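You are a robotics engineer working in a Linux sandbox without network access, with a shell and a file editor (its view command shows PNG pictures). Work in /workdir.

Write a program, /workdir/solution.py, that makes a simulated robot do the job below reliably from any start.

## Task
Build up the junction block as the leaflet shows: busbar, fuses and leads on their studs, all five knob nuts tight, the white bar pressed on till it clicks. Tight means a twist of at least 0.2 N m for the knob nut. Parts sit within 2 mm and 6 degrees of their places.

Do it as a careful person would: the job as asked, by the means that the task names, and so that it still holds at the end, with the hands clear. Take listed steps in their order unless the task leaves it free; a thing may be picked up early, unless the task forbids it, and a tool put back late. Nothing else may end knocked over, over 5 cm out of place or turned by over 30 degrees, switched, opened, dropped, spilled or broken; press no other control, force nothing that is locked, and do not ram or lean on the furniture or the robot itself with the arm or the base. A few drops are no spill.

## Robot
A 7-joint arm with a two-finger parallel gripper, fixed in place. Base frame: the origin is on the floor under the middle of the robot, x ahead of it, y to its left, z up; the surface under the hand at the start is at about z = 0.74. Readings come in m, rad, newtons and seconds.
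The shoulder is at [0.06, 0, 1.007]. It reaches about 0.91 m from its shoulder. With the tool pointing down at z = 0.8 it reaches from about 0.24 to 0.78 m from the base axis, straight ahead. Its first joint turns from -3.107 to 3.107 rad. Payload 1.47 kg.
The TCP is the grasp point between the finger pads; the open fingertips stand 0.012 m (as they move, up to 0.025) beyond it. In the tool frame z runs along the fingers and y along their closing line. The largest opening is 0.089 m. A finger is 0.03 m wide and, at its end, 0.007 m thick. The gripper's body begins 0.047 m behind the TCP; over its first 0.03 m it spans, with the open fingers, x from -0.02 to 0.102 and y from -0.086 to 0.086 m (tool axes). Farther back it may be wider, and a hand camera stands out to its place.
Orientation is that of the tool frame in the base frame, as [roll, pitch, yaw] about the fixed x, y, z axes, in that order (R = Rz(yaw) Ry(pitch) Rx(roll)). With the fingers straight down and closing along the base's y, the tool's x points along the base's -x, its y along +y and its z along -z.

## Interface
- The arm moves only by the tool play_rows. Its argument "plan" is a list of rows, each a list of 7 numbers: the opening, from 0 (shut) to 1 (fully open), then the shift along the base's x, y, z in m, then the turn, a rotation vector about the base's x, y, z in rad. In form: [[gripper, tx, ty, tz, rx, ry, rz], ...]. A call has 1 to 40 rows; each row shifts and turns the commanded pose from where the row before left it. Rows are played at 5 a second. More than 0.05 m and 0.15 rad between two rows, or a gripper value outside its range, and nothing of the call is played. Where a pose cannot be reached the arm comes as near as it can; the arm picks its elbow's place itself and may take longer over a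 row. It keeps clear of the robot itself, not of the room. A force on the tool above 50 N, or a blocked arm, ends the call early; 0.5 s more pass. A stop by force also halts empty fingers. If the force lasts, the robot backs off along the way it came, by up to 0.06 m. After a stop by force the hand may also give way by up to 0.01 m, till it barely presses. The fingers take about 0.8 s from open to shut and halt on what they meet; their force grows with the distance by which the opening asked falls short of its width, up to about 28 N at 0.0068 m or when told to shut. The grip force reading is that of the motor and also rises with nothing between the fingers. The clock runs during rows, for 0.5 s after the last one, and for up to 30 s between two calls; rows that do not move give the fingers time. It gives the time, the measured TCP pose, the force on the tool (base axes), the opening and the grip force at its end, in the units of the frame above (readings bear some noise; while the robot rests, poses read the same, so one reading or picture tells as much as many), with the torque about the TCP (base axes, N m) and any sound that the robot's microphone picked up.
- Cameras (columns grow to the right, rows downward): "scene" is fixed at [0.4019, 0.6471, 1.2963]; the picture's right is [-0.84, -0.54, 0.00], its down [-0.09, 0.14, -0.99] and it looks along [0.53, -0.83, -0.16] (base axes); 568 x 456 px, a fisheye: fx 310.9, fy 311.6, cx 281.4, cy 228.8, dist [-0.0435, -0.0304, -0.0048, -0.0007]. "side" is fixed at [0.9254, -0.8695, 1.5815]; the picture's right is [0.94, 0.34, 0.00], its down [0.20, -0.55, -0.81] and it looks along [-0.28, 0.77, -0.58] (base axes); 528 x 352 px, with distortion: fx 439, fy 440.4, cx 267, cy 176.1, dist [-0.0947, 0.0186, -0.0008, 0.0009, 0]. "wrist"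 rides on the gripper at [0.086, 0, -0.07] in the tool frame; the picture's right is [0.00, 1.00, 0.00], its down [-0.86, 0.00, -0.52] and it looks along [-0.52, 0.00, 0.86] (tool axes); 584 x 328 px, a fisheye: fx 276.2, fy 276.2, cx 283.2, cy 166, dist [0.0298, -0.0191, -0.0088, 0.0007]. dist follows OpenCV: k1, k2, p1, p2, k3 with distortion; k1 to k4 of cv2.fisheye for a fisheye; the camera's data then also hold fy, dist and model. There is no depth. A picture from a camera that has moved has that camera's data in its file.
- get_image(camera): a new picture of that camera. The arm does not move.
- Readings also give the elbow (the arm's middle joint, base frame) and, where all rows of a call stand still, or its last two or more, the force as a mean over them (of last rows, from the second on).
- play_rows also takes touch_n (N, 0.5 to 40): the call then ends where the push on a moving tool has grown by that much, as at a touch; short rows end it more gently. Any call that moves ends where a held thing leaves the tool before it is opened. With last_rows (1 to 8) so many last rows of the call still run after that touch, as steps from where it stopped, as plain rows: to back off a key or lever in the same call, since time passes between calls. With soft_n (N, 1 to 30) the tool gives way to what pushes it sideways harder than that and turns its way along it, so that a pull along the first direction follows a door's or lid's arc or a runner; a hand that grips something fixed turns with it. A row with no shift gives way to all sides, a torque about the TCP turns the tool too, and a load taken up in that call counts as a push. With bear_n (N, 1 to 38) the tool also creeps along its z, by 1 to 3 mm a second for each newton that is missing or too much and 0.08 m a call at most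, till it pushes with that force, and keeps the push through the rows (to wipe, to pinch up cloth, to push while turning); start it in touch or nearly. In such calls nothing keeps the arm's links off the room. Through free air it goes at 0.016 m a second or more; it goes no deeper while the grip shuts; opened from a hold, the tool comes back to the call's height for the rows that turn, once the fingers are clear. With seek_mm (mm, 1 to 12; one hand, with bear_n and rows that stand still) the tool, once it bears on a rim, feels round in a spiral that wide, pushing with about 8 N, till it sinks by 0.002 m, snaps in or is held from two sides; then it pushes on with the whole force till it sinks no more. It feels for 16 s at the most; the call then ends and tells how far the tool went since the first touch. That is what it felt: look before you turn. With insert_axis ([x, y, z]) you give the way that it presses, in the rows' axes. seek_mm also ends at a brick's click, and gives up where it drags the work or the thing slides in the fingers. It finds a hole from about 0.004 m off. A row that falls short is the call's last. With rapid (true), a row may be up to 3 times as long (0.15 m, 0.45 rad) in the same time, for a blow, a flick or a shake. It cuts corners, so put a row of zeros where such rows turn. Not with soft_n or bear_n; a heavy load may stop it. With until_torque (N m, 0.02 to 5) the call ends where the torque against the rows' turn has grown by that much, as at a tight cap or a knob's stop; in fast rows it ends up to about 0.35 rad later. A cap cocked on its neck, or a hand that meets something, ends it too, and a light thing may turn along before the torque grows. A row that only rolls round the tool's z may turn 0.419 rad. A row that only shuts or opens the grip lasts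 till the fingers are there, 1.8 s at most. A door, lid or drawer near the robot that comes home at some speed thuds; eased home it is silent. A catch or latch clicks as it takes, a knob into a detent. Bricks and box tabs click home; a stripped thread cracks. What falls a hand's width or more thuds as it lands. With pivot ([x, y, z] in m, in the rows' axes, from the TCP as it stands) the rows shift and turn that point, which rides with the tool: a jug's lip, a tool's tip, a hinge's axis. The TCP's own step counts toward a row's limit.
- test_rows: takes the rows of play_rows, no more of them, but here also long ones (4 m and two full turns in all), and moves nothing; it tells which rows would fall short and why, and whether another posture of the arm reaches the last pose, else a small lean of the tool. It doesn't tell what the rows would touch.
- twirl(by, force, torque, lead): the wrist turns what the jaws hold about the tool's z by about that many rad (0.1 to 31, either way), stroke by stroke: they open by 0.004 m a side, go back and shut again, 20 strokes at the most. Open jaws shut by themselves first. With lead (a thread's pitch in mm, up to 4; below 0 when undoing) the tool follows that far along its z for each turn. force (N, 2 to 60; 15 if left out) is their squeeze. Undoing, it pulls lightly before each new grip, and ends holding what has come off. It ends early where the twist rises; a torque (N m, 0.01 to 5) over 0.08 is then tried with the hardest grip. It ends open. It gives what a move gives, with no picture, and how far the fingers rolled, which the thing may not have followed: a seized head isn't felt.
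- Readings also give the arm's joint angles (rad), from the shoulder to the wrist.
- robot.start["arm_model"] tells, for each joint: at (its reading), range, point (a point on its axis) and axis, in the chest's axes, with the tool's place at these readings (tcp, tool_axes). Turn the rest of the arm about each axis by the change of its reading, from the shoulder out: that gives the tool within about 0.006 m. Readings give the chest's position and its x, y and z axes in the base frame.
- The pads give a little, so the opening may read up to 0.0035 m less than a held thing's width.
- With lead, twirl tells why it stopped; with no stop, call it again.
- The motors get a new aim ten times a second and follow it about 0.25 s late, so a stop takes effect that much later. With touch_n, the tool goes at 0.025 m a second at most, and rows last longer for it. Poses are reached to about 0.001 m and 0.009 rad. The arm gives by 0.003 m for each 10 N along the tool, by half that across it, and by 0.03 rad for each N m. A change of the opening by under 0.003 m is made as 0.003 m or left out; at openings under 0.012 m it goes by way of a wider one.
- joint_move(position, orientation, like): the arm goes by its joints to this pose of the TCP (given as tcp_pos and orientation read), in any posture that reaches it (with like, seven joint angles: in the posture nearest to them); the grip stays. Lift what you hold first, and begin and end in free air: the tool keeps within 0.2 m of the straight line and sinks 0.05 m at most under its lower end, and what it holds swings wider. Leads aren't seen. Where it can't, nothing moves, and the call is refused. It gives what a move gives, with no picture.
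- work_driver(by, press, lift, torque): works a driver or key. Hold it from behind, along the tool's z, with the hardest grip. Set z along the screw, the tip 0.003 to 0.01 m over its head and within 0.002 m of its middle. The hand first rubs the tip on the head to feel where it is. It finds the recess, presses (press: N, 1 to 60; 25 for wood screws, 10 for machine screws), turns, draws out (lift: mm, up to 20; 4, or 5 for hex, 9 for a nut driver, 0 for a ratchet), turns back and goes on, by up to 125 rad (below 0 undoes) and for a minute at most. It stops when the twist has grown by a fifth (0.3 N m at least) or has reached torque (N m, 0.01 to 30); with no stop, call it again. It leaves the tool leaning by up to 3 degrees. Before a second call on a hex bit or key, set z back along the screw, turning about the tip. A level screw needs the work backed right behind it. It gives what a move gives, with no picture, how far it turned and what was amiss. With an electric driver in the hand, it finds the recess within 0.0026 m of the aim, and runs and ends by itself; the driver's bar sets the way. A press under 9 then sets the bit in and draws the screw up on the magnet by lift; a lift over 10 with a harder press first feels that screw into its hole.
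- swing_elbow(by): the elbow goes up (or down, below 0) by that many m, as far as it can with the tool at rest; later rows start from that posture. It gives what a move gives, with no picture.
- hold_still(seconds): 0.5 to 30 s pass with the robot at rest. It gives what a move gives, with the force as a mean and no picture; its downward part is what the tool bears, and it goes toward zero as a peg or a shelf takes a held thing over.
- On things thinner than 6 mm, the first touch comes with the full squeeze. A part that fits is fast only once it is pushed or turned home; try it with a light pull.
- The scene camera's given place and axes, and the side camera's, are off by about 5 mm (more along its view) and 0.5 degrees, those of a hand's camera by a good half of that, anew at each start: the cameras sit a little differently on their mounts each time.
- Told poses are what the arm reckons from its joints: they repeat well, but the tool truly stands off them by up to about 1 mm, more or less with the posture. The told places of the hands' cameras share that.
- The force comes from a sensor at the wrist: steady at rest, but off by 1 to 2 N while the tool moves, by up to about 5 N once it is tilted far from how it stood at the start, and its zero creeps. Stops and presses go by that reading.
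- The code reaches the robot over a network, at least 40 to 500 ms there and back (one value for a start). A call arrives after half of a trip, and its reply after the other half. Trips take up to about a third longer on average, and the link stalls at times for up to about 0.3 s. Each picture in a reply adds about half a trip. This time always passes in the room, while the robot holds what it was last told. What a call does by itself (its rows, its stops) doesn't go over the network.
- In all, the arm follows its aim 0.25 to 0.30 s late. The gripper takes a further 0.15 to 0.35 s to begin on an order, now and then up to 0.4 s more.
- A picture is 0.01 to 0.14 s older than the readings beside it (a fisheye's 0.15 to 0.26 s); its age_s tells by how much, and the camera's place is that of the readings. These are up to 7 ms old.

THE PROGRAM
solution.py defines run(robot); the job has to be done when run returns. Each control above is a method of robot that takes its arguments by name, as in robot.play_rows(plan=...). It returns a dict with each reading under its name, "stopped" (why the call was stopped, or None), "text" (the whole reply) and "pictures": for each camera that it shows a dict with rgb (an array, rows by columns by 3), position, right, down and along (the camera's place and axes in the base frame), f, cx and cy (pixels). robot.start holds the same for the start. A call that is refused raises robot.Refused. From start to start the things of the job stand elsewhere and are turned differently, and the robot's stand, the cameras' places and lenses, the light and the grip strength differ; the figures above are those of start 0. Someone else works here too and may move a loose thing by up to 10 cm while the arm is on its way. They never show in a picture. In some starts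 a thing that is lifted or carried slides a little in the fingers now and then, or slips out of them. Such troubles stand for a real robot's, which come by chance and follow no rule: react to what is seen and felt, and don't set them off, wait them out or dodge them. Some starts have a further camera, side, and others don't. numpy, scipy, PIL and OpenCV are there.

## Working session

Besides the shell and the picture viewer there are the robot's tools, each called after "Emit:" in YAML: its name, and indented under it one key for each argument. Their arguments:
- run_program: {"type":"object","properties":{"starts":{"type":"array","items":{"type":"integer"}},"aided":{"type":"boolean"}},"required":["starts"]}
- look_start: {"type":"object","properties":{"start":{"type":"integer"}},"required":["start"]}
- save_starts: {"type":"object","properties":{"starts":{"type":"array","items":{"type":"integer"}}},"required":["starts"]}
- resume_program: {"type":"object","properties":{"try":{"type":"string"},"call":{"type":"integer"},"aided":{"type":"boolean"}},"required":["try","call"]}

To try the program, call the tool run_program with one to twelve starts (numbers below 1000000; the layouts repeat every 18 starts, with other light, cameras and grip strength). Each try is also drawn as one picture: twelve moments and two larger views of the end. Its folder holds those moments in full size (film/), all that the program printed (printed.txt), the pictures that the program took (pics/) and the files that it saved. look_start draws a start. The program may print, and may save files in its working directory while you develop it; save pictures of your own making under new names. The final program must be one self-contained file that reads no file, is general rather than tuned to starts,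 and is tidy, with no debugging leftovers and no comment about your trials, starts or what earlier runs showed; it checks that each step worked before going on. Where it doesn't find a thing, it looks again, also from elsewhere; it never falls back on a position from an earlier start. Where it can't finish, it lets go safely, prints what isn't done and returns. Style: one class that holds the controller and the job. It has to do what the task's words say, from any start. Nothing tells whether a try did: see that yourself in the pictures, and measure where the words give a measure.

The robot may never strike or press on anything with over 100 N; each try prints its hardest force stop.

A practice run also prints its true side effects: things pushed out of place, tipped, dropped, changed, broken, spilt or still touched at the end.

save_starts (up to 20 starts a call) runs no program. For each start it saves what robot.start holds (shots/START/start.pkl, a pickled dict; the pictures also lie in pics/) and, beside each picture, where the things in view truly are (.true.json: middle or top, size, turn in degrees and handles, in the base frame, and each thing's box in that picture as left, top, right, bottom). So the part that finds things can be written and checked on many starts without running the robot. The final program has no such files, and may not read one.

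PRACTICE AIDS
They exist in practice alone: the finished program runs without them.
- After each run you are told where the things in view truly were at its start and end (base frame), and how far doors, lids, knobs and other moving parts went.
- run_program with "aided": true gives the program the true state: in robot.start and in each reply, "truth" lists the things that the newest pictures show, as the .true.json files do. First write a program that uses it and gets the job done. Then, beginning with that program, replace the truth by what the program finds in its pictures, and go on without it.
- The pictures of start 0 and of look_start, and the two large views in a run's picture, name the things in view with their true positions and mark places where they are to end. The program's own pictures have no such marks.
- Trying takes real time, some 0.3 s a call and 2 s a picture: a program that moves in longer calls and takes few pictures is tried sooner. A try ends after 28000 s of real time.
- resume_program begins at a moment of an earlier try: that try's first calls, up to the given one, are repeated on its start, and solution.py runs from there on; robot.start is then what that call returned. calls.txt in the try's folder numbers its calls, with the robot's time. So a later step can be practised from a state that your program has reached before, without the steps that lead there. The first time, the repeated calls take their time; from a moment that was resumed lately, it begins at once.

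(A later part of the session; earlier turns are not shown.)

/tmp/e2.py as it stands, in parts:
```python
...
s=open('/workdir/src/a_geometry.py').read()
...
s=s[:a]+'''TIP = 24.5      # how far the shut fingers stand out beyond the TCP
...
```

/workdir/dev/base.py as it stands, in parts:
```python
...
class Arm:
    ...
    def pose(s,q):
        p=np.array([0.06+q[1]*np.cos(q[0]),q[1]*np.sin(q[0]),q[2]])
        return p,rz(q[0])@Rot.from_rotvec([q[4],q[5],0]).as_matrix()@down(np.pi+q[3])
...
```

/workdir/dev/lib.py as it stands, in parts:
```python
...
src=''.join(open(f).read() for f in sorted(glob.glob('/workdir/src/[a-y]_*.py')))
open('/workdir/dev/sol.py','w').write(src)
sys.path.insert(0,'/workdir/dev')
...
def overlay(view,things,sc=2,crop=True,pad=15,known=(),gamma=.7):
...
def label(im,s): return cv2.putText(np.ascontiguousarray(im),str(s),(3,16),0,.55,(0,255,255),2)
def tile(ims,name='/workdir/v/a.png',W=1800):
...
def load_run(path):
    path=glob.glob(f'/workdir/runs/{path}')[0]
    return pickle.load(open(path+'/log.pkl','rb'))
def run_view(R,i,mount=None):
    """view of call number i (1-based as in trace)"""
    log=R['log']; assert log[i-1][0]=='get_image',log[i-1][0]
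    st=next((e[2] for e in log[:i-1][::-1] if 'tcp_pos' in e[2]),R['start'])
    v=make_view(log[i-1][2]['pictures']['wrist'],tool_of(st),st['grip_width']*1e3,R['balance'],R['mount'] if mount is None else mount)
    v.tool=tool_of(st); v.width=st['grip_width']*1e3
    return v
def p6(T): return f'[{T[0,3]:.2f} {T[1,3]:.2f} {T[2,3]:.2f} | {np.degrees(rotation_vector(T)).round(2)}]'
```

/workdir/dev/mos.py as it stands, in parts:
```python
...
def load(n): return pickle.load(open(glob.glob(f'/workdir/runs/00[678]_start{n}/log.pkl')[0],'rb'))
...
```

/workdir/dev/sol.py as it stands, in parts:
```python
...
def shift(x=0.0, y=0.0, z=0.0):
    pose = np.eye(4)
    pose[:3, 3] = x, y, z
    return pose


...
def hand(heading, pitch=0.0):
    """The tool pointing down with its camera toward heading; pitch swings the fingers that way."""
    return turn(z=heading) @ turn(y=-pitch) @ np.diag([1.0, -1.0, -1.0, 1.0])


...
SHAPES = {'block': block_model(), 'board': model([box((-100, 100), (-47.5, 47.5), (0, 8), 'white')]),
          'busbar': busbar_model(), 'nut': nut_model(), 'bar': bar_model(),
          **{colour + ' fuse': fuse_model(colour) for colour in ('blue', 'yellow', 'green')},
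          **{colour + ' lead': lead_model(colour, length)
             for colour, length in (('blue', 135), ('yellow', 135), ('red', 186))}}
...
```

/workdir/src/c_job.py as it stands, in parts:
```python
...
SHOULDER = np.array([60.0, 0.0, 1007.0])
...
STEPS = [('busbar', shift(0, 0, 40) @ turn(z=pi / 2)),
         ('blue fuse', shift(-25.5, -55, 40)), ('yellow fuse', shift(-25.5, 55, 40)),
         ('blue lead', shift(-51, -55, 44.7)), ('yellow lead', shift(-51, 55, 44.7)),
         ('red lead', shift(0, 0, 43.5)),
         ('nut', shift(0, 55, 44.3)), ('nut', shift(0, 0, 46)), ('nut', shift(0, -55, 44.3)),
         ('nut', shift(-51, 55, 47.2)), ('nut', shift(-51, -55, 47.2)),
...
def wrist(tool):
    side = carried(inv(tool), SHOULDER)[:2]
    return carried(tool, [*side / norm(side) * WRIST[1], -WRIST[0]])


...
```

Emit:
run_program:
  starts: [36,37,38,39,41,43,46,47]
  aided: true

```text
start 36: the program ran to its end; ended at 606 s after 330 calls; force stops 0; side effects: none; picture: runs/019_start36/film.png
truly, at the start (base frame, m): copper busbar middle [0.788, 0.08, 0.759], turned -38.0 degrees; yellow strip fuse middle [0.711, -0.123, 0.747], turned -3.0 degrees; blue strip fuse middle [0.608, -0.059, 0.747], turned -90.0 degrees; red battery lead middle [0.604, 0.411, 0.746], turned -133.0 degrees; yellow battery lead middle [0.508, 0.087, 0.746], turned 47.0 degrees; blue battery lead middle [0.371, 0.291, 0.746], turned 33.0 degrees; knob nut middle [0.539, 0.136, 0.754], turned 129.0 degrees; knob nut middle [0.808, -0.169, 0.754], turned 135.0 degrees; knob nut middle [0.802, 0.203, 0.754], turned 24.0 degrees; knob nut middle [0.643, 0.011, 0.754], turned -21.0 degrees; knob nut middle [0.669, 0.129, 0.754], turned 2.0 degrees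; white clamp bar middle [0.464, 0.458, 0.747], turned -61.0 degrees; green strip fuse middle [0.693, -0.056, 0.747], turned -45.0 degrees
truly, at the end (base frame, m): copper busbar middle [0.632, 0.28, 0.781], turned 135.0 degrees; yellow strip fuse middle [0.576, 0.3, 0.787], turned -45.0 degrees; blue strip fuse middle [0.654, 0.223, 0.787], turned -45.0 degrees; red battery lead middle [0.571, 0.218, 0.789], turned -45.0 degrees; yellow battery lead middle [0.513, 0.238, 0.791], turned -45.0 degrees; blue battery lead middle [0.591, 0.16, 0.791], turned -45.0 degrees; knob nut middle [0.539, 0.136, 0.754], turned 129.0 degrees; knob nut middle [0.808, -0.169, 0.754], turned 135.0 degrees; knob nut middle [0.802, 0.203, 0.754], turned 24.0 degrees; knob nut middle [0.643, 0.011, 0.754], turned -21.0 degrees; knob nut middle [0.669, 0.129, 0.754], turned 2.0 degrees; white clamp bar middle [0.464, 0.458, 0.747], turned -61.0 degrees; green strip fuse middle [0.693, -0.056, 0.747], turned -45.0 degrees; nut board middle [0.771, 0.059, 0.749], turned -38.0 degrees
busbar: a finger met something on the way down
busbar: a finger met something on the way down
nut: it cannot be gripped where it lies
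nut: it cannot be gripped where it lies
nut: it cannot be gripped where it lies
nut: it cannot be gripped where it lies
nut: it cannot be gripped where it lies
nut: it cannot be gripped where it lies
nut: it cannot be gripped where it lies
nut: it cannot be gripped where it lies
nut: it cannot be gripped where it lies
nut: it cannot be gripped where it lies
nut: it cannot be gripped where it lies
nut: it cannot be gripped where it lies
nut: it cannot be gripped where it lies
nut: it cannot be gripped where it lies
Stopped: nut: it cannot be gripped where it lies. Not done: nut, nut, nut, nut, nut, bar

start 37: the program ran to its end; ended at 1091 s after 521 calls; force stops 0; side effects: none; picture: runs/019_start37/film.png
truly, at the start (base frame, m): copper busbar middle [0.345, -0.449, 0.759], turned -133.0 degrees; yellow strip fuse middle [0.378, -0.115, 0.747], turned 156.0 degrees; blue strip fuse middle [0.144, -0.429, 0.747], turned -85.0 degrees; red battery lead middle [0.839, -0.022, 0.746], turned -102.0 degrees; yellow battery lead middle [0.579, -0.04, 0.746], turned -152.0 degrees; blue battery lead middle [0.65, 0.091, 0.746], turned 69.0 degrees; knob nut middle [0.468, -0.446, 0.754], turned -177.0 degrees; knob nut middle [0.349, -0.268, 0.754], turned -134.0 degrees; knob nut middle [0.195, -0.27, 0.754], turned 169.0 degrees; knob nut middle [0.615, -0.331, 0.754], turned 172.0 degrees; knob nut middle [0.301, -0.19, 0.754], turned -67.0 degrees; white clamp bar middle [0.717, -0.196, 0.747], turned 71.0 degrees; green strip fuse middle [0.226, -0.339, 0.747], turned -135.0 degrees
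truly, at the end (base frame, m): copper busbar middle [0.563, -0.28, 0.781], turned -135.0 degrees; yellow strip fuse middle [0.583, -0.223, 0.787], turned -135.0 degrees; blue strip fuse middle [0.506, -0.301, 0.787], turned 45.0 degrees; red battery lead middle [0.501, -0.217, 0.789], turned -135.0 degrees; yellow battery lead middle [0.521, -0.161, 0.791], turned -135.0 degrees; blue battery lead middle [0.444, -0.238, 0.791], turned -135.0 degrees; knob nut middle [0.562, -0.28, 0.8], turned -21.0 degrees; knob nut middle [0.524, -0.318, 0.798], turned -22.0 degrees; knob nut middle [0.488, -0.283, 0.801], turned -171.0 degrees; knob nut middle [0.601, -0.241, 0.798], turned 20.0 degrees; knob nut middle [0.565, -0.205, 0.801], turned 85.0 degrees; white clamp bar middle [0.467, -0.184, 0.806], turned -135.0 degrees; nut board middle [0.326, -0.431, 0.749], turned -133.0 degrees; green strip fuse middle [0.226, -0.339, 0.747], turned -135.0 degrees; leaflet middle [0.752, -0.438, 0.873], turned -143.0 degrees
The junction block is built up.

start 38: the program ran to its end; ended at 1237 s after 558 calls; force stops 0; side effects: none; picture: runs/019_start38/film.png
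truly, at the start (base frame, m): copper busbar middle [0.405, -0.523, 0.759], turned -141.0 degrees; yellow strip fuse middle [0.192, -0.591, 0.747], turned -2.0 degrees; blue strip fuse middle [0.49, -0.06, 0.747], turned -33.0 degrees; red battery lead middle [0.841, 0.111, 0.746], turned -16.0 degrees; yellow battery lead middle [0.705, -0.037, 0.746], turned -178.0 degrees; blue battery lead middle [0.647, -0.319, 0.746], turned -48.0 degrees; knob nut middle [0.48, -0.376, 0.754], turned 12.0 degrees; knob nut middle [0.298, -0.289, 0.754], turned 38.0 degrees; knob nut middle [0.197, -0.377, 0.754], turned 106.0 degrees; knob nut middle [0.324, -0.138, 0.754], turned 140.0 degrees; knob nut middle [0.428, -0.413, 0.762], turned -85.0 degrees; white clamp bar middle [0.861, -0.165, 0.747], turned 164.0 degrees; green strip fuse middle [0.226, -0.339, 0.747], turned -135.0 degrees; nut board middle [0.388, -0.502, 0.749], turned -141.0 degrees
truly, at the end (base frame, m): copper busbar middle [0.563, -0.279, 0.781], turned -135.0 degrees; yellow strip fuse middle [0.584, -0.223, 0.787], turned 45.0 degrees; blue strip fuse middle [0.506, -0.301, 0.787], turned -135.0 degrees; red battery lead middle [0.5, -0.218, 0.789], turned -135.0 degrees; yellow battery lead middle [0.521, -0.16, 0.791], turned -135.0 degrees; blue battery lead middle [0.443, -0.239, 0.791], turned -135.0 degrees; knob nut middle [0.601, -0.241, 0.798], turned -130.0 degrees; knob nut middle [0.524, -0.318, 0.798], turned 144.0 degrees; knob nut middle [0.488, -0.283, 0.801], turned -78.0 degrees; knob nut middle [0.565, -0.205, 0.801], turned -38.0 degrees; knob nut middle [0.562, -0.28, 0.8], turned 72.0 degrees; white clamp bar middle [0.467, -0.184, 0.806], turned -135.0 degrees; green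 strip fuse middle [0.226, -0.339, 0.747], turned -135.0 degrees; nut board middle [0.388, -0.502, 0.749], turned -141.0 degrees; leaflet middle [0.734, -0.445, 0.873], turned -131.0 degrees
The junction block is built up.

start 39: the program ran to its end; ended at 151 s after 71 calls; force stops 0; side effects: none; picture: runs/019_start39/film.png
truly, at the start (base frame, m): copper busbar middle [0.345, -0.664, 0.759], turned -162.0 degrees; yellow strip fuse middle [0.322, -0.462, 0.747], turned 144.0 degrees; blue strip fuse middle [0.377, -0.402, 0.747], turned -166.0 degrees; red battery lead middle [0.566, -0.173, 0.746], turned -89.0 degrees; yellow battery lead middle [0.704, -0.25, 0.746], turned -47.0 degrees; blue battery lead middle [0.716, -0.074, 0.746], turned -55.0 degrees; knob nut middle [0.428, -0.261, 0.754], turned -175.0 degrees; knob nut middle [0.4, -0.343, 0.754], turned -133.0 degrees; knob nut middle [0.13, -0.577, 0.754], turned 25.0 degrees; knob nut middle [0.408, -0.482, 0.754], turned 106.0 degrees; knob nut middle [0.658, -0.5, 0.754], turned 56.0 degrees; white clamp bar middle [0.778, -0.351, 0.747], turned -127.0 degrees; green strip fuse middle [0.262, -0.516, 0.747], turned -135.0 degrees
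truly, at the end (base frame, m): copper busbar middle [0.344, -0.656, 0.759], turned -180.0 degrees; yellow strip fuse middle [0.322, -0.462, 0.747], turned 144.0 degrees; blue strip fuse middle [0.377, -0.402, 0.747], turned -166.0 degrees; red battery lead middle [0.566, -0.173, 0.746], turned -89.0 degrees; yellow battery lead middle [0.704, -0.25, 0.746], turned -47.0 degrees; blue battery lead middle [0.716, -0.074, 0.746], turned -55.0 degrees; knob nut middle [0.428, -0.261, 0.754], turned -175.0 degrees; knob nut middle [0.4, -0.343, 0.754], turned -133.0 degrees; knob nut middle [0.13, -0.577, 0.754], turned 25.0 degrees; knob nut middle [0.408, -0.482, 0.754], turned 106.0 degrees; knob nut middle [0.658, -0.5, 0.754], turned 56.0 degrees; white clamp bar middle [0.778, -0.351, 0.747], turned -127.0 degrees; nut board middle [0.337, -0.639, 0.749], turned -162.0 degrees; green strip fuse middle [0.262, -0.516, 0.747], turned -135.0 degrees; tape roll middle [0.502, -0.969, 0.749], turned -135.0 degrees; cable tie bundle middle [0.347, -1.025, 0.77], turned -39.0 degrees
busbar: there is no room to set it down
busbar: there is no room to set it down
busbar: there is no room to set it down
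busbar: there is no room to set it down
busbar: there is no room to set it down
busbar: there is no room to set it down
busbar: there is no room to set it down
busbar: there is no room to set it down
busbar: there is no room to set it down
busbar: a move ended early (out of reach)
busbar: a move ended early (out of reach)
busbar: a move ended early (out of reach)
busbar: a move ended early (out of reach)
busbar: a move ended early (out of reach)
Stopped: busbar: a move ended early (out of reach). Not done: busbar, blue fuse, yellow fuse, blue lead, yellow lead, red lead, nut, nut, nut, nut, nut, bar

start 41: the program ran to its end; ended at 869 s after 529 calls; force stops 0; side effects: none; picture: runs/019_start41/film.png
truly, at the start (base frame, m): copper busbar middle [0.723, -0.162, 0.759], turned -71.0 degrees; yellow strip fuse middle [0.591, -0.25, 0.747], turned 176.0 degrees; blue strip fuse middle [0.487, -0.041, 0.747], turned -145.0 degrees; red battery lead middle [0.664, 0.405, 0.746], turned -97.0 degrees; yellow battery lead middle [0.525, 0.272, 0.746], turned 127.0 degrees; blue battery lead middle [0.559, 0.594, 0.746], turned 71.0 degrees; knob nut middle [0.712, 0.002, 0.754], turned 75.0 degrees; knob nut middle [0.587, -0.182, 0.753], turned 110.0 degrees; knob nut middle [0.717, -0.03, 0.754], turned 173.0 degrees; knob nut middle [0.489, 0.175, 0.754], turned -5.0 degrees; knob nut middle [0.595, -0.321, 0.754], turned 12.0 degrees; white clamp bar middle [0.728, 0.545, 0.747], turned 52.0 degrees; green strip fuse middle [0.55, -0.13, 0.747], turned -90.0 degrees
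truly, at the end (base frame, m): copper busbar middle [0.745, 0.149, 0.781], turned 90.0 degrees; yellow strip fuse middle [0.719, 0.205, 0.787], turned -90.0 degrees; blue strip fuse middle [0.72, 0.095, 0.787], turned -90.0 degrees; red battery lead middle [0.657, 0.15, 0.789], turned -89.0 degrees; yellow battery lead middle [0.631, 0.205, 0.791], turned -90.0 degrees; blue battery lead middle [0.632, 0.095, 0.791], turned -90.0 degrees; knob nut middle [0.712, 0.002, 0.754], turned 75.0 degrees; knob nut middle [0.587, -0.182, 0.753], turned 110.0 degrees; knob nut middle [0.545, -0.015, 0.754], turned -91.0 degrees; knob nut middle [0.489, 0.175, 0.754], turned -5.0 degrees; knob nut middle [0.595, -0.321, 0.754], turned 12.0 degrees; white clamp bar middle [0.728, 0.545, 0.747], turned 52.0 degrees; green strip fuse middle [0.55, -0.13, 0.747], turned -90.0 degrees; nut board middle [0.698, -0.171, 0.749], turned -71.0 degrees; leaflet middle [0.953, 0.155, 0.873], turned -101.0 degrees
busbar: it cannot be gripped where it lies
blue fuse: it is no longer where it was
Stopped: nut: it could not be brought onto its place. Not done: nut, nut, nut, nut, nut, bar

start 43: the program ran to its end; ended at 1249 s after 586 calls; force stops 0; side effects: none; picture: runs/019_start43/film.png
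truly, at the start (base frame, m): copper busbar middle [0.367, -0.48, 0.759], turned -135.0 degrees; yellow strip fuse middle [0.253, -0.621, 0.747], turned -51.0 degrees; blue strip fuse middle [0.528, -0.463, 0.747], turned 6.0 degrees; red battery lead middle [0.852, 0.013, 0.746], turned -155.0 degrees; yellow battery lead middle [0.463, -0.068, 0.746], turned 123.0 degrees; blue battery lead middle [0.796, -0.24, 0.746], turned -60.0 degrees; knob nut middle [0.175, -0.421, 0.754], turned -44.0 degrees; knob nut middle [0.284, -0.304, 0.754], turned 166.0 degrees; knob nut middle [0.235, -0.571, 0.754], turned -98.0 degrees; knob nut middle [0.371, -0.248, 0.754], turned -73.0 degrees; knob nut middle [0.431, -0.351, 0.754], turned 15.0 degrees; white clamp bar middle [0.654, -0.094, 0.747], turned 148.0 degrees; green strip fuse middle [0.262, -0.375, 0.747], turned -135.0 degrees; nut board middle [0.348, -0.461, 0.749], turned -135.0 degrees
truly, at the end (base frame, m): copper busbar middle [0.598, -0.315, 0.781], turned -135.0 degrees; yellow strip fuse middle [0.619, -0.258, 0.787], turned 45.0 degrees; blue strip fuse middle [0.541, -0.336, 0.787], turned 45.0 degrees; red battery lead middle [0.536, -0.252, 0.789], turned -135.0 degrees; yellow battery lead middle [0.556, -0.196, 0.791], turned -135.0 degrees; blue battery lead middle [0.479, -0.274, 0.791], turned -135.0 degrees; knob nut middle [0.601, -0.24, 0.801], turned 130.0 degrees; knob nut middle [0.559, -0.354, 0.798], turned 163.0 degrees; knob nut middle [0.523, -0.318, 0.801], turned -114.0 degrees; knob nut middle [0.598, -0.315, 0.8], turned -40.0 degrees; knob nut middle [0.637, -0.276, 0.798], turned -128.0 degrees; white clamp bar middle [0.502, -0.219, 0.806], turned -135.0 degrees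; green strip fuse middle [0.262, -0.375, 0.747], turned -135.0 degrees; nut board middle [0.348, -0.461, 0.749], turned -135.0 degrees; leaflet middle [0.831, -0.432, 0.873], turned -137.0 degrees
The junction block is built up.

start 46: the program ran to its end; ended at 1047 s after 523 calls; force stops 0; side effects: none; picture: runs/019_start46/film.png
truly, at the start (base frame, m): copper busbar middle [0.423, -0.516, 0.759], turned -130.0 degrees; yellow strip fuse middle [0.152, -0.486, 0.747], turned 129.0 degrees; blue strip fuse middle [0.353, -0.232, 0.747], turned 48.0 degrees; red battery lead middle [0.537, -0.046, 0.746], turned -24.0 degrees; yellow battery lead middle [0.841, 0.058, 0.746], turned 44.0 degrees; blue battery lead middle [0.756, -0.052, 0.746], turned 48.0 degrees; knob nut middle [0.401, -0.347, 0.754], turned -157.0 degrees; knob nut middle [0.213, -0.411, 0.754], turned 58.0 degrees; knob nut middle [0.171, -0.553, 0.754], turned 43.0 degrees; knob nut middle [0.405, -0.473, 0.762], turned 154.0 degrees; knob nut middle [0.338, -0.361, 0.754], turned -107.0 degrees; white clamp bar middle [0.885, -0.158, 0.747], turned -106.0 degrees; green strip fuse middle [0.262, -0.375, 0.747], turned -135.0 degrees; nut board middle [0.402, -0.499, 0.749], turned -130.0 degrees
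truly, at the end (base frame, m): copper busbar middle [0.598, -0.315, 0.781], turned -135.0 degrees; yellow strip fuse middle [0.619, -0.258, 0.787], turned -135.0 degrees; blue strip fuse middle [0.541, -0.336, 0.787], turned 45.0 degrees; red battery lead middle [0.535, -0.252, 0.789], turned -135.0 degrees; yellow battery lead middle [0.557, -0.195, 0.791], turned -135.0 degrees; blue battery lead middle [0.479, -0.273, 0.791], turned -135.0 degrees; knob nut middle [0.637, -0.276, 0.798], turned 43.0 degrees; knob nut middle [0.601, -0.24, 0.801], turned -34.0 degrees; knob nut middle [0.523, -0.318, 0.801], turned -141.0 degrees; knob nut middle [0.598, -0.315, 0.8], turned -35.0 degrees; knob nut middle [0.559, -0.354, 0.798], turned 119.0 degrees; white clamp bar middle [0.502, -0.219, 0.806], turned -135.0 degrees; green strip fuse middle [0.262, -0.375, 0.747], turned -135.0 degrees; nut board middle [0.402, -0.499, 0.749], turned -130.0 degrees; leaflet middle [0.79, -0.492, 0.873], turned -134.0 degrees
The junction block is built up.

start 47: the program ran to its end; ended at 1209 s after 608 calls; force stops 0; side effects: none; picture: runs/019_start47/film.png
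truly, at the start (base frame, m): copper busbar middle [0.384, -0.44, 0.759], turned -133.0 degrees; yellow strip fuse middle [0.208, -0.398, 0.747], turned 26.0 degrees; blue strip fuse middle [0.364, -0.189, 0.747], turned -16.0 degrees; red battery lead middle [0.608, -0.013, 0.746], turned -135.0 degrees; yellow battery lead middle [0.739, 0.022, 0.746], turned 46.0 degrees; blue battery lead middle [0.903, -0.113, 0.746], turned -87.0 degrees; knob nut middle [0.64, -0.373, 0.754], turned 160.0 degrees; knob nut middle [0.501, -0.411, 0.754], turned -108.0 degrees; knob nut middle [0.395, -0.521, 0.754], turned -84.0 degrees; knob nut middle [0.217, -0.527, 0.754], turned -6.0 degrees; knob nut middle [0.444, -0.136, 0.754], turned -57.0 degrees; white clamp bar middle [0.91, 0.083, 0.747], turned 126.0 degrees
truly, at the end (base frame, m): copper busbar middle [0.633, -0.28, 0.781], turned -135.0 degrees; yellow strip fuse middle [0.654, -0.223, 0.787], turned 45.0 degrees; blue strip fuse middle [0.577, -0.3, 0.787], turned -135.0 degrees; red battery lead middle [0.571, -0.217, 0.789], turned -135.0 degrees; yellow battery lead middle [0.592, -0.159, 0.791], turned -135.0 degrees; blue battery lead middle [0.515, -0.238, 0.791], turned -135.0 degrees; knob nut middle [0.672, -0.241, 0.798], turned -53.0 degrees; knob nut middle [0.633, -0.279, 0.8], turned 46.0 degrees; knob nut middle [0.636, -0.205, 0.801], turned 90.0 degrees; knob nut middle [0.558, -0.282, 0.801], turned -104.0 degrees; knob nut middle [0.594, -0.318, 0.798], turned -48.0 degrees; white clamp bar middle [0.537, -0.184, 0.806], turned -135.0 degrees; green strip fuse middle [0.297, -0.339, 0.747], turned -135.0 degrees; nut board middle [0.365, -0.422, 0.749], turned -133.0 degrees; leaflet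 middle [0.72, -0.501, 0.873], turned -133.0 degrees
blue fuse: a move ended early (stopped in row 8: the held thing left the tool; the commanded pose is now the measured one)
blue lead: a move ended early (stopped in row 4: the held thing left the tool; the commanded pose is now the measured one)
The junction block is built up.
```

```bash
cd /workdir; grep -v test_rows runs/019_start36/trace.txt | cut -c1-220 | head -48; grep test_rows runs/019_start36/trace.txt | cut -c1-200 | tail -4; tail -1 runs/019_start36/trace.txt
```

```text
#45 t=90 identify busbar at [787.2  81.1 759.4] yaw 142 tilt 0.0 list 0 sup 0.62 right 0.86 news 0.73 [(0, 2.45), (2, 2.39)] TRUE [ 0.8 -1.1 -0.4] tilt 0
#48 t=94 hover [ 0.5  -0.45 -0.  ] sup 0.88 right 0.88 cost 1.1 state [  0.14 714.04 779.9   -0.8    0.     0.  ] q7 0.668
#50 PRINT busbar: a finger met something on the way down
#58 t=110 identify busbar at [787.1  79.9 758.7] yaw 142 tilt 2.5 list 2 sup 0.57 right 0.85 news 0.72 [(2, 2.3), (0, 2.26)] TRUE [0.9 0.1 0.3] tilt 0
#61 t=114 hover [-0.05  0.56  0.  ] sup 0.65 right 0.88 cost 1.0 state [  0.13 713.76 779.53   2.35   0.     0.  ] q7 -2.335
#63 PRINT busbar: a finger met something on the way down
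#71 t=127 identify busbar at [787.   80.5 759.4] yaw 142 tilt 0.0 list -0 sup 0.71 right 0.85 news 0.73 [(0, 2.53)] TRUE [ 1.  -0.5 -0.4] tilt 0
#74 t=133 hover [ 0.23 -0.36  0.  ] sup 0.88 right 0.87 cost 1.3 state [  0.12 727.09 783.04   2.36  -0.21  -0.21] q7 -2.182
#77 t=138 gripped short 0.0 F=[0.1 0.3 0. ] Tz=0.00 w=20.0 
#78 t=138 reference [-0.3 -0.4 -0.0 | [ 0.   0.  -0.1]] 0.80  w=20.0 TRUE [-0.6  0.   0.6] tilt 0
#82 t=150 down short 8.9 F=[0.1 0.1 0.2] Tz=-0.01 w=20.0 [  1.1  522.11 768.5    1.24  -0.28   0.1 ]
#90 t=159 identify busbar at [300.1 461.1 741.4] yaw 134 tilt 0.0 list -0 sup 0.54 right 0.90 news 0.86 [(0, 2.44)] TRUE [ 0.9 -0.1 -0.4] tilt 0
#93 t=164 hover [-0.14 -0.   -0.  ] sup 0.73 right 0.91 cost 0.5 state [  1.09 519.88 764.9    1.25   0.     0.  ] q7 -1.204
#96 t=169 gripped short 0.0 F=[0.2 0.2 0.3] Tz=-0.01 w=20.0 
#97 t=169 reference [-0.3 -0.5 -0.0 | [ 0.  -0.1  0.1]] 0.57  w=20.0 TRUE [-0.9 -0.4 -0.6] tilt 0
#101 t=178 inspect [-0.0 0.1 0.0 | [-0.  0.  0.]] 0.75 [-0.0 0.1 -0.0 | [-0.   0.1  0.1]] 0.74 px 0.0 w=20.0 TRUE [-0.1  0.1 -0.4] tilt 0
#103 t=182 thread short 0.3 block [0.32 0.28] sup 0.42 off [ 0.83 -0.22  0.3 ] F=[0.1 0.3 0.7] Tz=0.01 w=20.0
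#106 t=185 seated busbar [1.3 -0.2 0.0 | [ 0.  0. -0.]] sup 0.84 right 0.86
#112 t=193 identify blue fuse at [607.4 -58.3 746.7] yaw -0 tilt 0.0 list 0 sup 0.56 right 0.84 news 0.82 [(0, 2.4), (179, 1.81), (90, 1.77)] TRUE [ 0.6 -0.7  0.3] tilt 0
#115 t=196 hover [ 0.08 -0.03  0.  ] sup 0.69 right 0.80 cost 0.1 state [ -0.11 550.53 769.4    0.1    0.     0.  ] q7 -0.298
#118 t=202 gripped short 0.0 F=[0.2 0.2 0.2] Tz=0.00 w=19.2 
#119 t=202 reference [0.1 -0.3 -0.0 | [ 0.  -0.   0.1]] 0.61  w=19.2 TRUE [ 0.6 -0.2 -0.3] tilt 0
#123 t=207 inspect [-0.1 -0.4 -0.0 | [ 0. -0. -0.]] 0.61 [-0.0 -0.4 -0.4 | [ 0.  -0.3  0. ]] 0.65 px 0.0 w=19.2 TRUE [ 0.6  0.2 -0.3] tilt 0
#125 t=210 thread short 0.8 block [-0.15  0.22] sup 0.53 off [-0.32 -0.04  0.81] F=[0.1 0.3 0.6] Tz=0.00 w=19.2
#128 t=214 seated blue fuse [0.1 0.5 0.0 | [0.  0.  0.3]] sup 0.68 right 0.88
#134 t=222 identify yellow fuse at [ 710.2 -122.7  746.7] yaw 87 tilt 0.0 list 0 sup 0.49 right 0.83 news 0.80 [(0, 2.31), (90, 1.9), (179, 1.89)] TRUE [ 0.8 -0.3  0.3] tilt 0
#137 t=225 hover [-0.28 -1.06  0.  ] sup 0.72 right 0.78 cost 0.1 state [ -0.19 661.71 769.4    1.71   0.     0.  ] q7 -1.763
#140 t=230 gripped short 0.0 F=[0.3 0.  0.2] Tz=0.00 w=18.8 
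#141 t=230 reference [-0.0 -0.6 -0.0 | [ 0.  -0.1  0. ]] 0.63  w=18.8 TRUE [ 0.7 -0.2 -0.3] tilt 0
#145 t=236 inspect [-0.1 -0.0 -0.0 | [ 0.  0. -0.]] 0.50 [-0.0 -0.1 -0.6 | [ 0.  -0.2  0. ]] 0.66 px 0.0 w=18.8 TRUE [-0.   0.9 -0.5] tilt 0
#147 t=240 thread short 0.8 block [-0.2   0.27] sup 0.53 off [ 0.11 -0.31  0.79] F=[ 0.4 -0.1  0.6] Tz=0.00 w=18.8
#150 t=243 seated yellow fuse [-0.2 -0.2 0.0 | [-0.   0.  -0.2]] sup 0.71 right 0.90
#156 t=250 identify blue lead at [370.4 291.8 746.4] yaw 123 tilt 0.0 list 0 sup 0.52 right 0.85 news 0.80 [(0, 2.37), (120, 2.2), (120, 2.19)] TRUE [ 0.6 -0.8 -0.4] tilt 0
#159 t=257 hover [ 0.39 -1.34 -0.  ] sup 0.66 right 0.86 cost 0.7 state [  0.8  429.81 766.1    1.35   0.     0.  ] q7 -1.346
#162 t=262 gripped short 0.0 F=[ 0.5 -0.1  0.4] Tz=0.01 w=12.7 
#163 t=262 reference [-0.1 -0.5 0.0 | [ 0.   0.  -0.1]] 0.51  w=12.7 TRUE [-0.4 -0.2  0.4] tilt 0
#167 t=268 inspect [-0.0 -0.2 0.0 | [0.  0.2 0.1]] 0.52 [0.0 -0.2 -0.3 | [0.  0.5 0.1]] 0.50 px 0.0 w=12.7 TRUE [-0.1  0.9  0.5] tilt 1
#169 t=271 thread short 0.5 block [-0.39 -0.05] sup 0.38 off [0.24 0.23 0.52] F=[ 0.8 -0.2  0.6] Tz=0.01 w=12.7
#172 t=275 seated blue lead [0.5 0.4 0.0 | [-0.  -0.   0.1]] sup 0.60 right 0.90
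#178 t=282 identify yellow lead at [507.2  88.2 746.4] yaw 137 tilt 0.0 list 0 sup 0.44 right 0.86 news 0.80 [(0, 2.3), (120, 2.1), (120, 2.04)] TRUE [ 0.8 -1.2 -0.4] tilt 0
#181 t=292 hover [ 0.08 -1.1  -0.  ] sup 0.66 right 0.80 cost 4.1 state [  0.23 444.83 766.1    2.17   0.     0.  ] q7 -2.218
#184 t=297 gripped short 0.0 F=[ 0.6 -0.   0.5] Tz=0.00 w=12.7 
#185 t=297 reference [0.2 -0.6 0.0 | [ 0.  -0.  -0.1]] 0.53  w=12.7 TRUE [-0.6 -0.2  0.4] tilt 0
#189 t=303 inspect [-0.0 -0.2 -0.0 | [0. 0. 0.]] 0.52 [-0.0 -0.2 -0.6 | [0.  0.5 0. ]] 0.56 px 0.0 w=12.7 TRUE [-0.2  0.4  0.4] tilt 0
#191 t=307 thread short 0.4 block [-0.31 -0.  ] sup 0.39 off [0.21 0.88 0.4 ] F=[ 0.8 -0.3  0.9] Tz=0.01 w=12.7
#194 t=311 seated yellow lead [0.3 0.6 0.0 | [-0.  -0.   0.1]] sup 0.63 right 0.87
#200 t=318 identify red lead at [604.  411.9 746.4] yaw -43 tilt 0.0 list -0 sup 0.54 right 0.85 news 0.80 [(0, 2.44), (120, 2.25), (121, 2.21)] TRUE [ 0.  -0.9 -0.4] tilt 0
#203 t=321 hover [-0.13 -0.09 -0.  ] sup 0.67 right 0.88 cost 0.2 state [  0.58 691.19 766.1   -1.34   0.     0.  ] q7 1.18
cpu 150.641483354 table 739.9 mount [-3.6 -1.4 0.1 | [ 0.1  0.1 -0.1]] block [632.6 279.8 739.9 | [-0. -0. 45.]]
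```

```bash
cd /workdir && cat runs/019_start39/trace.txt | cut -c1-220 | head -24; tail -1 runs/019_start39/trace.txt; echo; tail -42 runs/019_start41/trace.txt | cut -c1-200 | head -20;  tail -1 runs/019_start41/trace.txt
```

```text
#45 t=94 identify busbar at [ 344.  -663.1  759.4] yaw 18 tilt 0.0 list 0 sup 0.72 right 0.87 news 0.77 [(0, 2.59), (2, 2.54)] TRUE [ 1.  -0.9 -0.4] tilt 0
#48 t=98 hover [ 1.33 -0.01  0.  ] sup 0.56 right 0.88 cost 4.0 state [ -1.17 719.02 783.04  -1.96   0.28  -0.11] q7 1.548
#51 t=104 gripped short 0.0 F=[ 0.  -0.1  0.6] Tz=0.00 w=20.0 
#52 t=104 reference [-0.3 0.4 0.0 | [0.1 0.1 0.5]] 0.51  w=20.0 TRUE [ 0.1  0.1 -0.7] tilt 0
#53 PRINT busbar: there is no room to set it down
#54 PRINT busbar: there is no room to set it down
#55 PRINT busbar: there is no room to set it down
#56 PRINT busbar: there is no room to set it down
#57 PRINT busbar: there is no room to set it down
#58 PRINT busbar: there is no room to set it down
#59 PRINT busbar: there is no room to set it down
#60 PRINT busbar: there is no room to set it down
#61 PRINT busbar: there is no room to set it down
#62 PRINT busbar: a move ended early (out of reach)
#63 PRINT busbar: a move ended early (out of reach)
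#64 PRINT busbar: a move ended early (out of reach)
#65 PRINT busbar: a move ended early (out of reach)
#66 PRINT busbar: a move ended early (out of reach)
#66 PRINT Stopped: busbar: a move ended early (out of reach). Not done: busbar, blue fuse, yellow fuse, blue lead, yellow lead, red lead, nut, nut, nut, nut, nut, bar
cpu 36.993866416 table 739.9 mount [-0.6 3.5 -2.8 | [0.1 0.2 0.1]] block [597.6 -455.4 739.9 | [ -0.    0.  -44.9]]
cpu 36.993866416 table 739.9 mount [-0.6 3.5 -2.8 | [0.1 0.2 0.1]] block [597.6 -455.4 739.9 | [ -0.    0.  -44.9]]

#382 t=663 identify nut at [545.8 -14.2 753.7] yaw 0 tilt 0.0 list -0 sup 0.39 right 0.91 news 0.84 [(0, 2.25), (74, 1.86), (70, 1.77)] TRUE [-0.8 -0.8  0.3] tilt 0
#385 t=666 hover [ 0.07 -0.03  0.  ] sup 0.44 right 0.91 cost 0.0 state [ -0.03 486.   780.4    0.29   0.     0.  ] q7 -0.367
#388 t=672 gripped short 0.0 F=[1.2 0.  0.3] Tz=-0.02 w=26.3 
#389 t=672 reference [0.3 -0.0 0.0 | [ 0. -0. -0.]] 0.28  w=26.3 TRUE [-1.   0.3 -0.3] tilt 0
#393 t=680 down short 6.2 F=[ 1.3 -0.2  0.5] Tz=0.00 w=26.3 [ -0.03 484.49 780.    -0.    -0.    -0.  ]
#401 t=690 identify nut at [544.6 -14.4 753.6] yaw 0 tilt 0.0 list -0 sup 0.39 right 0.91 news 0.84 [(0, 2.24), (73, 1.88), (70, 1.78)] TRUE [-0.6 -0.6  0.4] tilt 0
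#404 t=693 hover [-0.25 -0.53  0.  ] sup 0.44 right 0.91 cost 0.0 state [ -0.03 484.77 780.4   -1.02   0.     0.  ] q7 0.887
#407 t=698 gripped short 0.0 F=[ 1.2 -0.1  0.4] Tz=0.00 w=26.3 
#408 t=698 reference [-0.0 -0.1 -0.0 | [ 0.  0. -0.]] 0.22  w=26.3 TRUE [ 0.4  0.4 -0.3] tilt 0
#412 t=706 down short 6.2 F=[1.2 0.2 0.8] Tz=-0.01 w=26.3 [ -0.03 484.76 780.6   -0.5   -0.    -0.  ]
#420 t=716 identify nut at [545.1 -13.5 753.6] yaw -1 tilt 0.0 list -0 sup 0.38 right 0.91 news 0.84 [(0, 2.25), (75, 1.89), (70, 1.79)] TRUE [-0.1 -0.5  0.4] tilt 0
#423 t=720 hover [ 0.2  -0.24  0.  ] sup 0.39 right 0.90 cost 0.0 state [ -0.03 485.28 780.4   -1.28   0.     0.  ] q7 1.131
#426 t=725 gripped short 0.0 F=[1.2 0.2 0.5] Tz=-0.01 w=27.4 
#427 t=725 reference [0.5 -0.1 0.0 | [0. 0. 0.]] 0.17  w=27.4 TRUE [ 0.2  0.6 -0.4] tilt 0
#431 t=732 down short 5.9 F=[1.1 0.1 0.8] Tz=0.01 w=27.4 [ -0.03 484.49 780.    -0.75   0.     0.  ]
#439 t=742 identify nut at [545.3 -13.8 753.6] yaw -0 tilt 0.0 list -0 sup 0.38 right 0.91 news 0.83 [(0, 2.26), (77, 1.94), (70, 1.85)] TRUE [-0.3 -0.2  0.4] tilt 0
#442 t=746 hover [-0.48 -0.11  0.  ] sup 0.38 right 0.91 cost 0.0 state [ -0.03 485.49 780.4   -1.8    0.     0.  ] q7 1.621
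#445 t=751 gripped short 0.0 F=[1.1 0.2 0.5] Tz=0.00 w=27.4 
#446 t=751 reference [0.1 -0.1 -0.0 | [ 0.  0. -0.]] 0.22  w=27.4 TRUE [-0.  -0.3 -0.3] tilt 0
#450 t=760 down short 6.0 F=[0.8 0.1 0.7] Tz=0.00 w=27.4 [ -0.03 484.63 780.7   -1.    -0.    -0.  ]
cpu 95.042280272 table 739.9 mount [0.0 -0.2 -5.0 | [-0.3  0.1 -0.1]] block [746.1 150.5 739.9 | [-0.  -0.   0.1]]
```

```bash
cd /workdir && grep -v test_rows runs/019_start36/trace.txt | cut -c1-220 | sed -n 53,60p; cat > dev/v1.py <<'EOF'
import sys; sys.path.insert(0,'/workdir/dev')
from lib import *
R=load_run(sys.argv[1]); S=R['state']; ims=[]
for a in sys.argv[2:]:
    i=int(a)
    while R['log'][i-1][0]!='get_image': i-=1
    v=run_view(R,i)
    th=[Record(shape=SHAPES[t[2]],pose=t[3]) for t in R['trace'] if i<=t[0]<=i+3][:1]
    ims.append(label(overlay(v,th,sc=1.5,crop=False),i))
tile(ims)
EOF
python dev/v1.py 019_start36 48 61 222 225; python - <<'EOF'
import sys; sys.path.insert(0,'/workdir/dev')
from lib import *
R=load_run('019_start36')
for i in (49,50,62,63): 
    e=R['log'][i-1]; print(i,e[0],e[2]['text'][:400].replace('\n',' | '))
for t in R['state']['things']: print(t.name,p6(t.pose))
EOF
```

```text
#216 t=340 seated red lead [0.7 1.0 0.0 | [ 0.  -0.   0.3]] sup 0.63 right 0.90
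#222 t=349 identify nut at [538.2 135.5 753.7] yaw 0 tilt 0.0 list 0 sup 0.31 right 0.93 news 0.88 [(0, 2.2), (57, 1.96), (88, 1.81)] TRUE [0.8 0.5 0.3] tilt 0
#222 PRINT nut: it cannot be gripped where it lies
#230 t=367 identify nut at [538.3 135.6 753.7] yaw -0 tilt 0.0 list 0 sup 0.30 right 0.93 news 0.89 [(0, 2.2), (3, 2.15), (90, 1.76)] TRUE [0.7 0.4 0.3] tilt 0
#230 PRINT nut: it cannot be gripped where it lies
#238 t=386 identify nut at [538.2 135.6 753.6] yaw 0 tilt 0.0 list 0 sup 0.29 right 0.93 news 0.88 [(0, 2.19), (70, 1.75), (90, 1.73)] TRUE [0.8 0.4 0.4] tilt 0
#238 PRINT nut: it cannot be gripped where it lies
#246 t=405 identify nut at [538.5 135.5 753.6] yaw -1 tilt 0.0 list 0 sup 0.34 right 0.93 news 0.89 [(0, 2.23), (70, 1.7), (90, 1.69)] TRUE [0.5 0.5 0.4] tilt 0
49 play_rows t: 95.5 | tcp_pos: [0.768, 0.0962, 0.8086] | orientation: [-3.142, 0.002, -0.661] | ft_force: [0.1, -0.1, 0.0] | ft_torque: [0.01, 0.02, 0.0] | grip_width: 0.0316 | grasp_force: 0.0 | joint angles: [0.291, 1.185, -0.436, 0.7, 0.417, 1.318, 0.667] | elbow: [0.344, 0.062, 1.073] | joints allow a turn about the tool's z of: [2.443, -3.84] | chest position: [0.0002, 0.0001, 1.007] | chest axes: [[1.0, 0.0, 0.0], [0.0, 1.0,
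50 play_rows t: 98.1 | tcp_pos: [0.768, 0.096, 0.7825] | orientation: [3.14, 0.003, -0.661] | ft_force: [-0.4, -0.1, 0.7] | ft_torque: [0.0, 0.07, 0.0] | grip_width: 0.0321 | grasp_force: 0.5 | joint angles: [0.293, 1.213, -0.428, 0.721, 0.421, 1.269, 0.663] | elbow: [0.3451, 0.0631, 1.0651] | joints allow a turn about the tool's z of: [2.443, -4.014] | chest position: [0.0002, 0.0001, 1.007] | chest axes: [[1.0, 0.0, 0.0], [0.0, 1
62 play_rows t: 114.7 | tcp_pos: [0.7674, 0.0952, 0.8092] | orientation: [-3.141, -0.005, 2.484] | ft_force: [0.2, 0.2, 0.0] | ft_torque: [-0.02, 0.05, 0.0] | grip_width: 0.0323 | grasp_force: 0.1 | joint angles: [0.113, 1.147, 0.052, 0.716, -0.047, 1.285, -2.335] | elbow: [0.3459, 0.0348, 1.08] | joints allow a turn about the tool's z of: [5.585, -0.873] | chest position: [0.0002, 0.0001, 1.007] | chest axes: [[1.0, 0.0, 0.0], [0.
63 play_rows t: 117.5 | tcp_pos: [0.7679, 0.0961, 0.7823] | orientation: [-3.141, -0.005, 2.484] | ft_force: [-0.1, 0.3, 0.2] | ft_torque: [-0.03, 0.01, 0.0] | grip_width: 0.0323 | grasp_force: 0.1 | joint angles: [0.112, 1.176, 0.056, 0.737, -0.051, 1.234, -2.334] | elbow: [0.349, 0.035, 1.0709] | joints allow a turn about the tool's z of: [5.585, -0.873] | chest position: [0.0002, 0.0001, 1.007] | chest axes: [[1.0, 0.0, 0.0], [0
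block [632.61 279.81 739.90 | [-0.   -0.   44.98]]
leaflet [726.50 390.21 739.90 | [ 0.    0.   40.01]]
board [771.76 59.56 739.90 | [  0.     0.   142.16]]
clutter [0.00 0.00 739.90 | [0. 0. 0.]]
clutter [0.00 0.00 739.90 | [0. 0. 0.]]
clutter [0.00 0.00 739.90 | [0. 0. 0.]]
red lead [632.61 279.81 783.40 | [-0.   -0.   44.98]]
bar [463.28 457.65 739.90 | [ -0.     0.   119.44]]
blue lead [635.41 204.85 784.60 | [-0.   -0.   44.98]]
yellow lead [557.65 282.66 784.60 | [-0.   -0.   44.98]]
busbar [632.61 279.81 779.90 | [ -0.    -0.   134.98]]
blue fuse [653.45 222.88 779.90 | [-0.   -0.   44.98]]
green fuse [693.60 -55.63 739.90 | [-0.    0.   45.02]]
yellow fuse [575.69 300.69 779.90 | [-0.   -0.   44.98]]
nut [538.33 136.05 739.90 | [ 0.    0.   -0.08]]
nut [801.99 203.20 739.90 | [-0.   -0.   -0.06]]
nut [643.81 11.23 739.90 | [-0.    0.    0.04]]
nut [669.33 129.43 767.40 | [180.    -0.08  -0.  ]]
nut [808.40 -168.94 739.90 | [-0.    0.   -0.15]]
```

View /workdir/v/a.png

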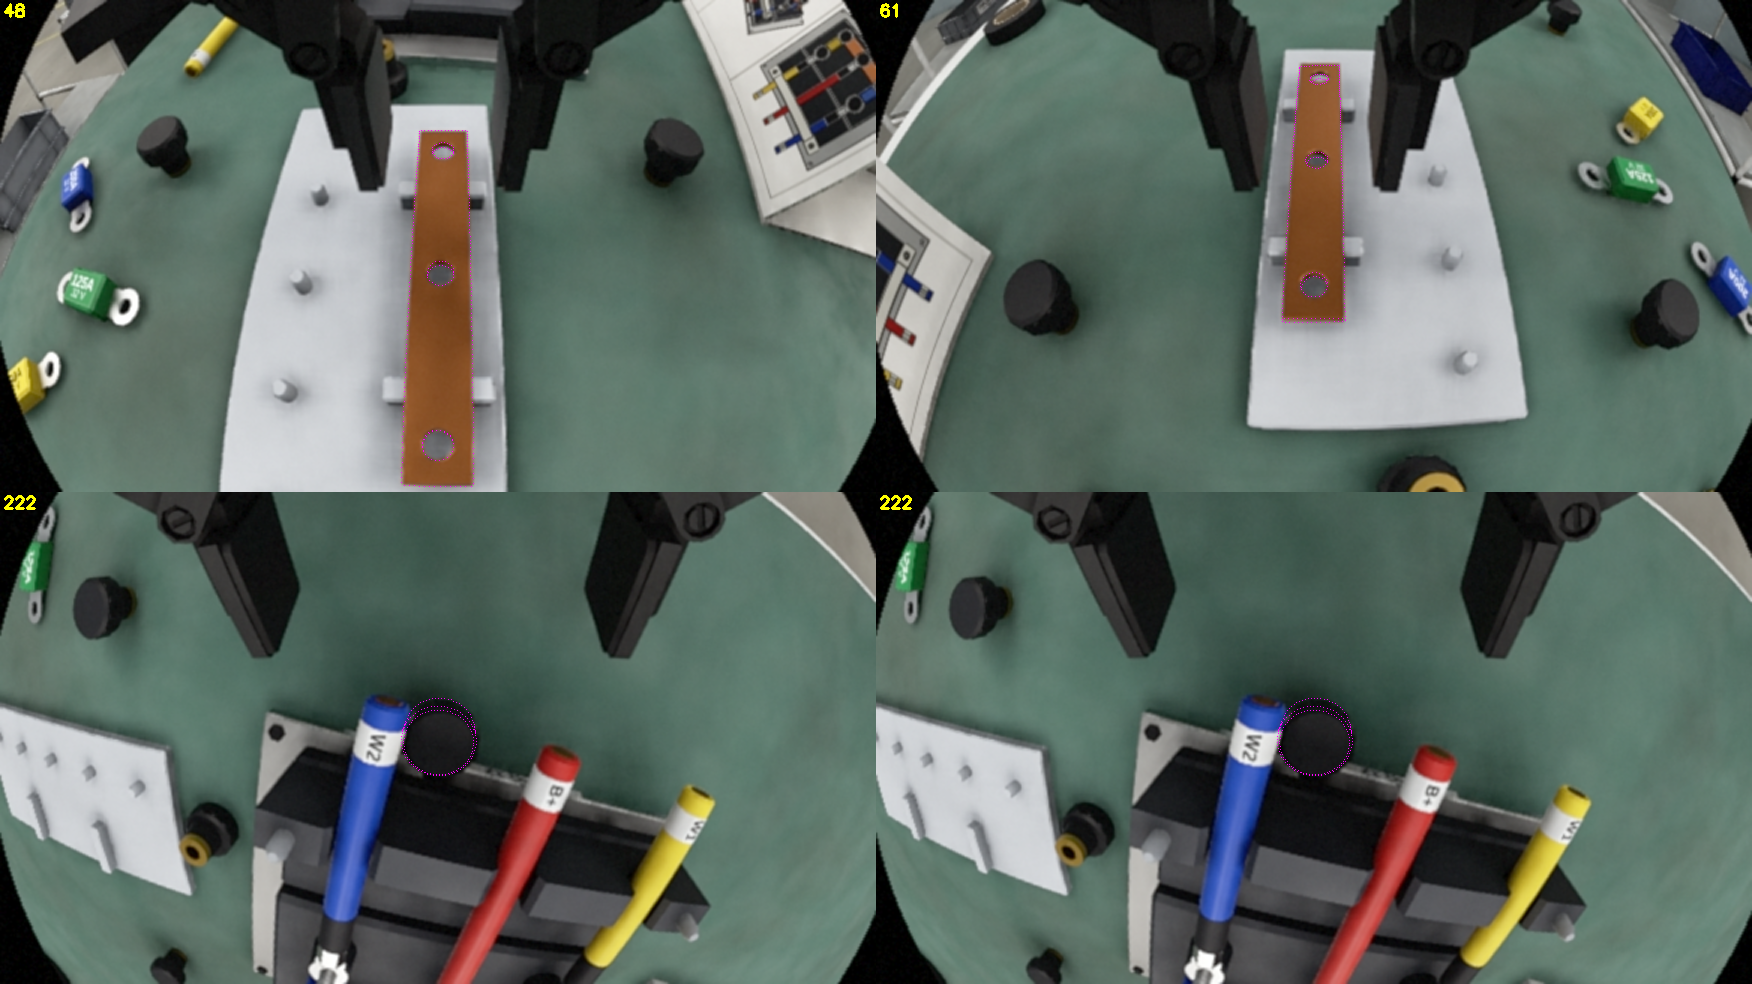

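```bash
cd /workdir && cat dev/t6.py; ls v/*.pkl; grep -n "cannot be" -B6 runs/019_start41/trace.txt | cut -c1-200 | head; python - <<'EOF'
import sys; sys.path.insert(0,'/workdir/dev')
from lib import *
for n in range(18,36):
    try: W=pickle.load(open(f'/workdir/v/world{n}.pkl','rb'))
    except Exception as e: print(n,e); continue
    things=W['things'] if isinstance(W,dict) else W[0]
    b=[t for t in things if t.name=='block'][0]
    d=[norm(wrist(b.pose@s@shift(z=40.5+16+7)@hand(0))-SHOULDER) for nme,s in STEPS if nme=='nut']
    print(n-18,p6(b.pose),np.round(d,1))
EOF
```

```text
from lib import *
def stub(n):
    st=pickle.load(open(f'/workdir/shots/{n%18}/start.pkl','rb'))
    return JunctionBlockJob(Record(start=st))
def compare(J,n):
    out=[]
    for t in truths(n):
        nm=t['name']; key={'copper busbar':'busbar','knob nut':'nut','white clamp bar':'bar','nut board':'board'}.get(nm,' '.join(nm.split()[::2]))
        c=[th for th in J.things if th.name==key]
        if not c: out.append(f'MISSING {key}'); continue
        d=min(norm(middle(th)[:2]-np.array(t['centre'][:2])*1e3) for th in c)
        if d>3.5: out.append(f'{key} {d:.1f}')
    return out
if __name__=='__main__':
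  ims=[]
  for n in map(int,sys.argv[1:]):
    V,L=survey(n); J=stub(n); t=time.time(); J.read_table(V); t1=time.time(); J.find_parts(V)
    print(n,'%.1f %.1f'%(t1-t,time.time()-t1),'block',J.block.pose[:2,3],np.degrees(bearing(J.block.pose[:,0])).round(1),len(J.things),sum(t.name=='clutter' for t in J.things),compare(J,n))
    pickle.dump((J.table,J.things),open(f'/workdir/v/world{n}.pkl','wb'))
    v=min(V,key=lambda v:norm(project(v,J.block.pose[:3,3])-[283,120])); ims.append(label(overlay(v,J.things,sc=1.5,crop=False,known=J.things),n))
  tile(ims)
v/world18.pkl
v/world19.pkl
v/world20.pkl
v/world21.pkl
v/world22.pkl
v/world23.pkl
v/world24.pkl
v/world25.pkl
v/world26.pkl
v/world27.pkl
v/world28.pkl
v/world29.pkl
v/world30.pkl
v/world31.pkl
v/world32.pkl
v/world33.pkl
v/world34.pkl
v/world35.pkl
1-#45 t=87 identify busbar at [ 719.9 -161.1  750.6] yaw 110 tilt 13.3 list 13 sup 0.57 right 0.89 news 0.82 [(13, 2.37), (0, 2.33)] TRUE [ 3.1 -0.9  8.4] tilt 0
2:#45 PRINT busbar: it cannot be gripped where it liesTraceback (most recent call last):
  File "<stdin>", line 7, in <module>
TypeError: 'types.SimpleNamespace' object is not iterable
```

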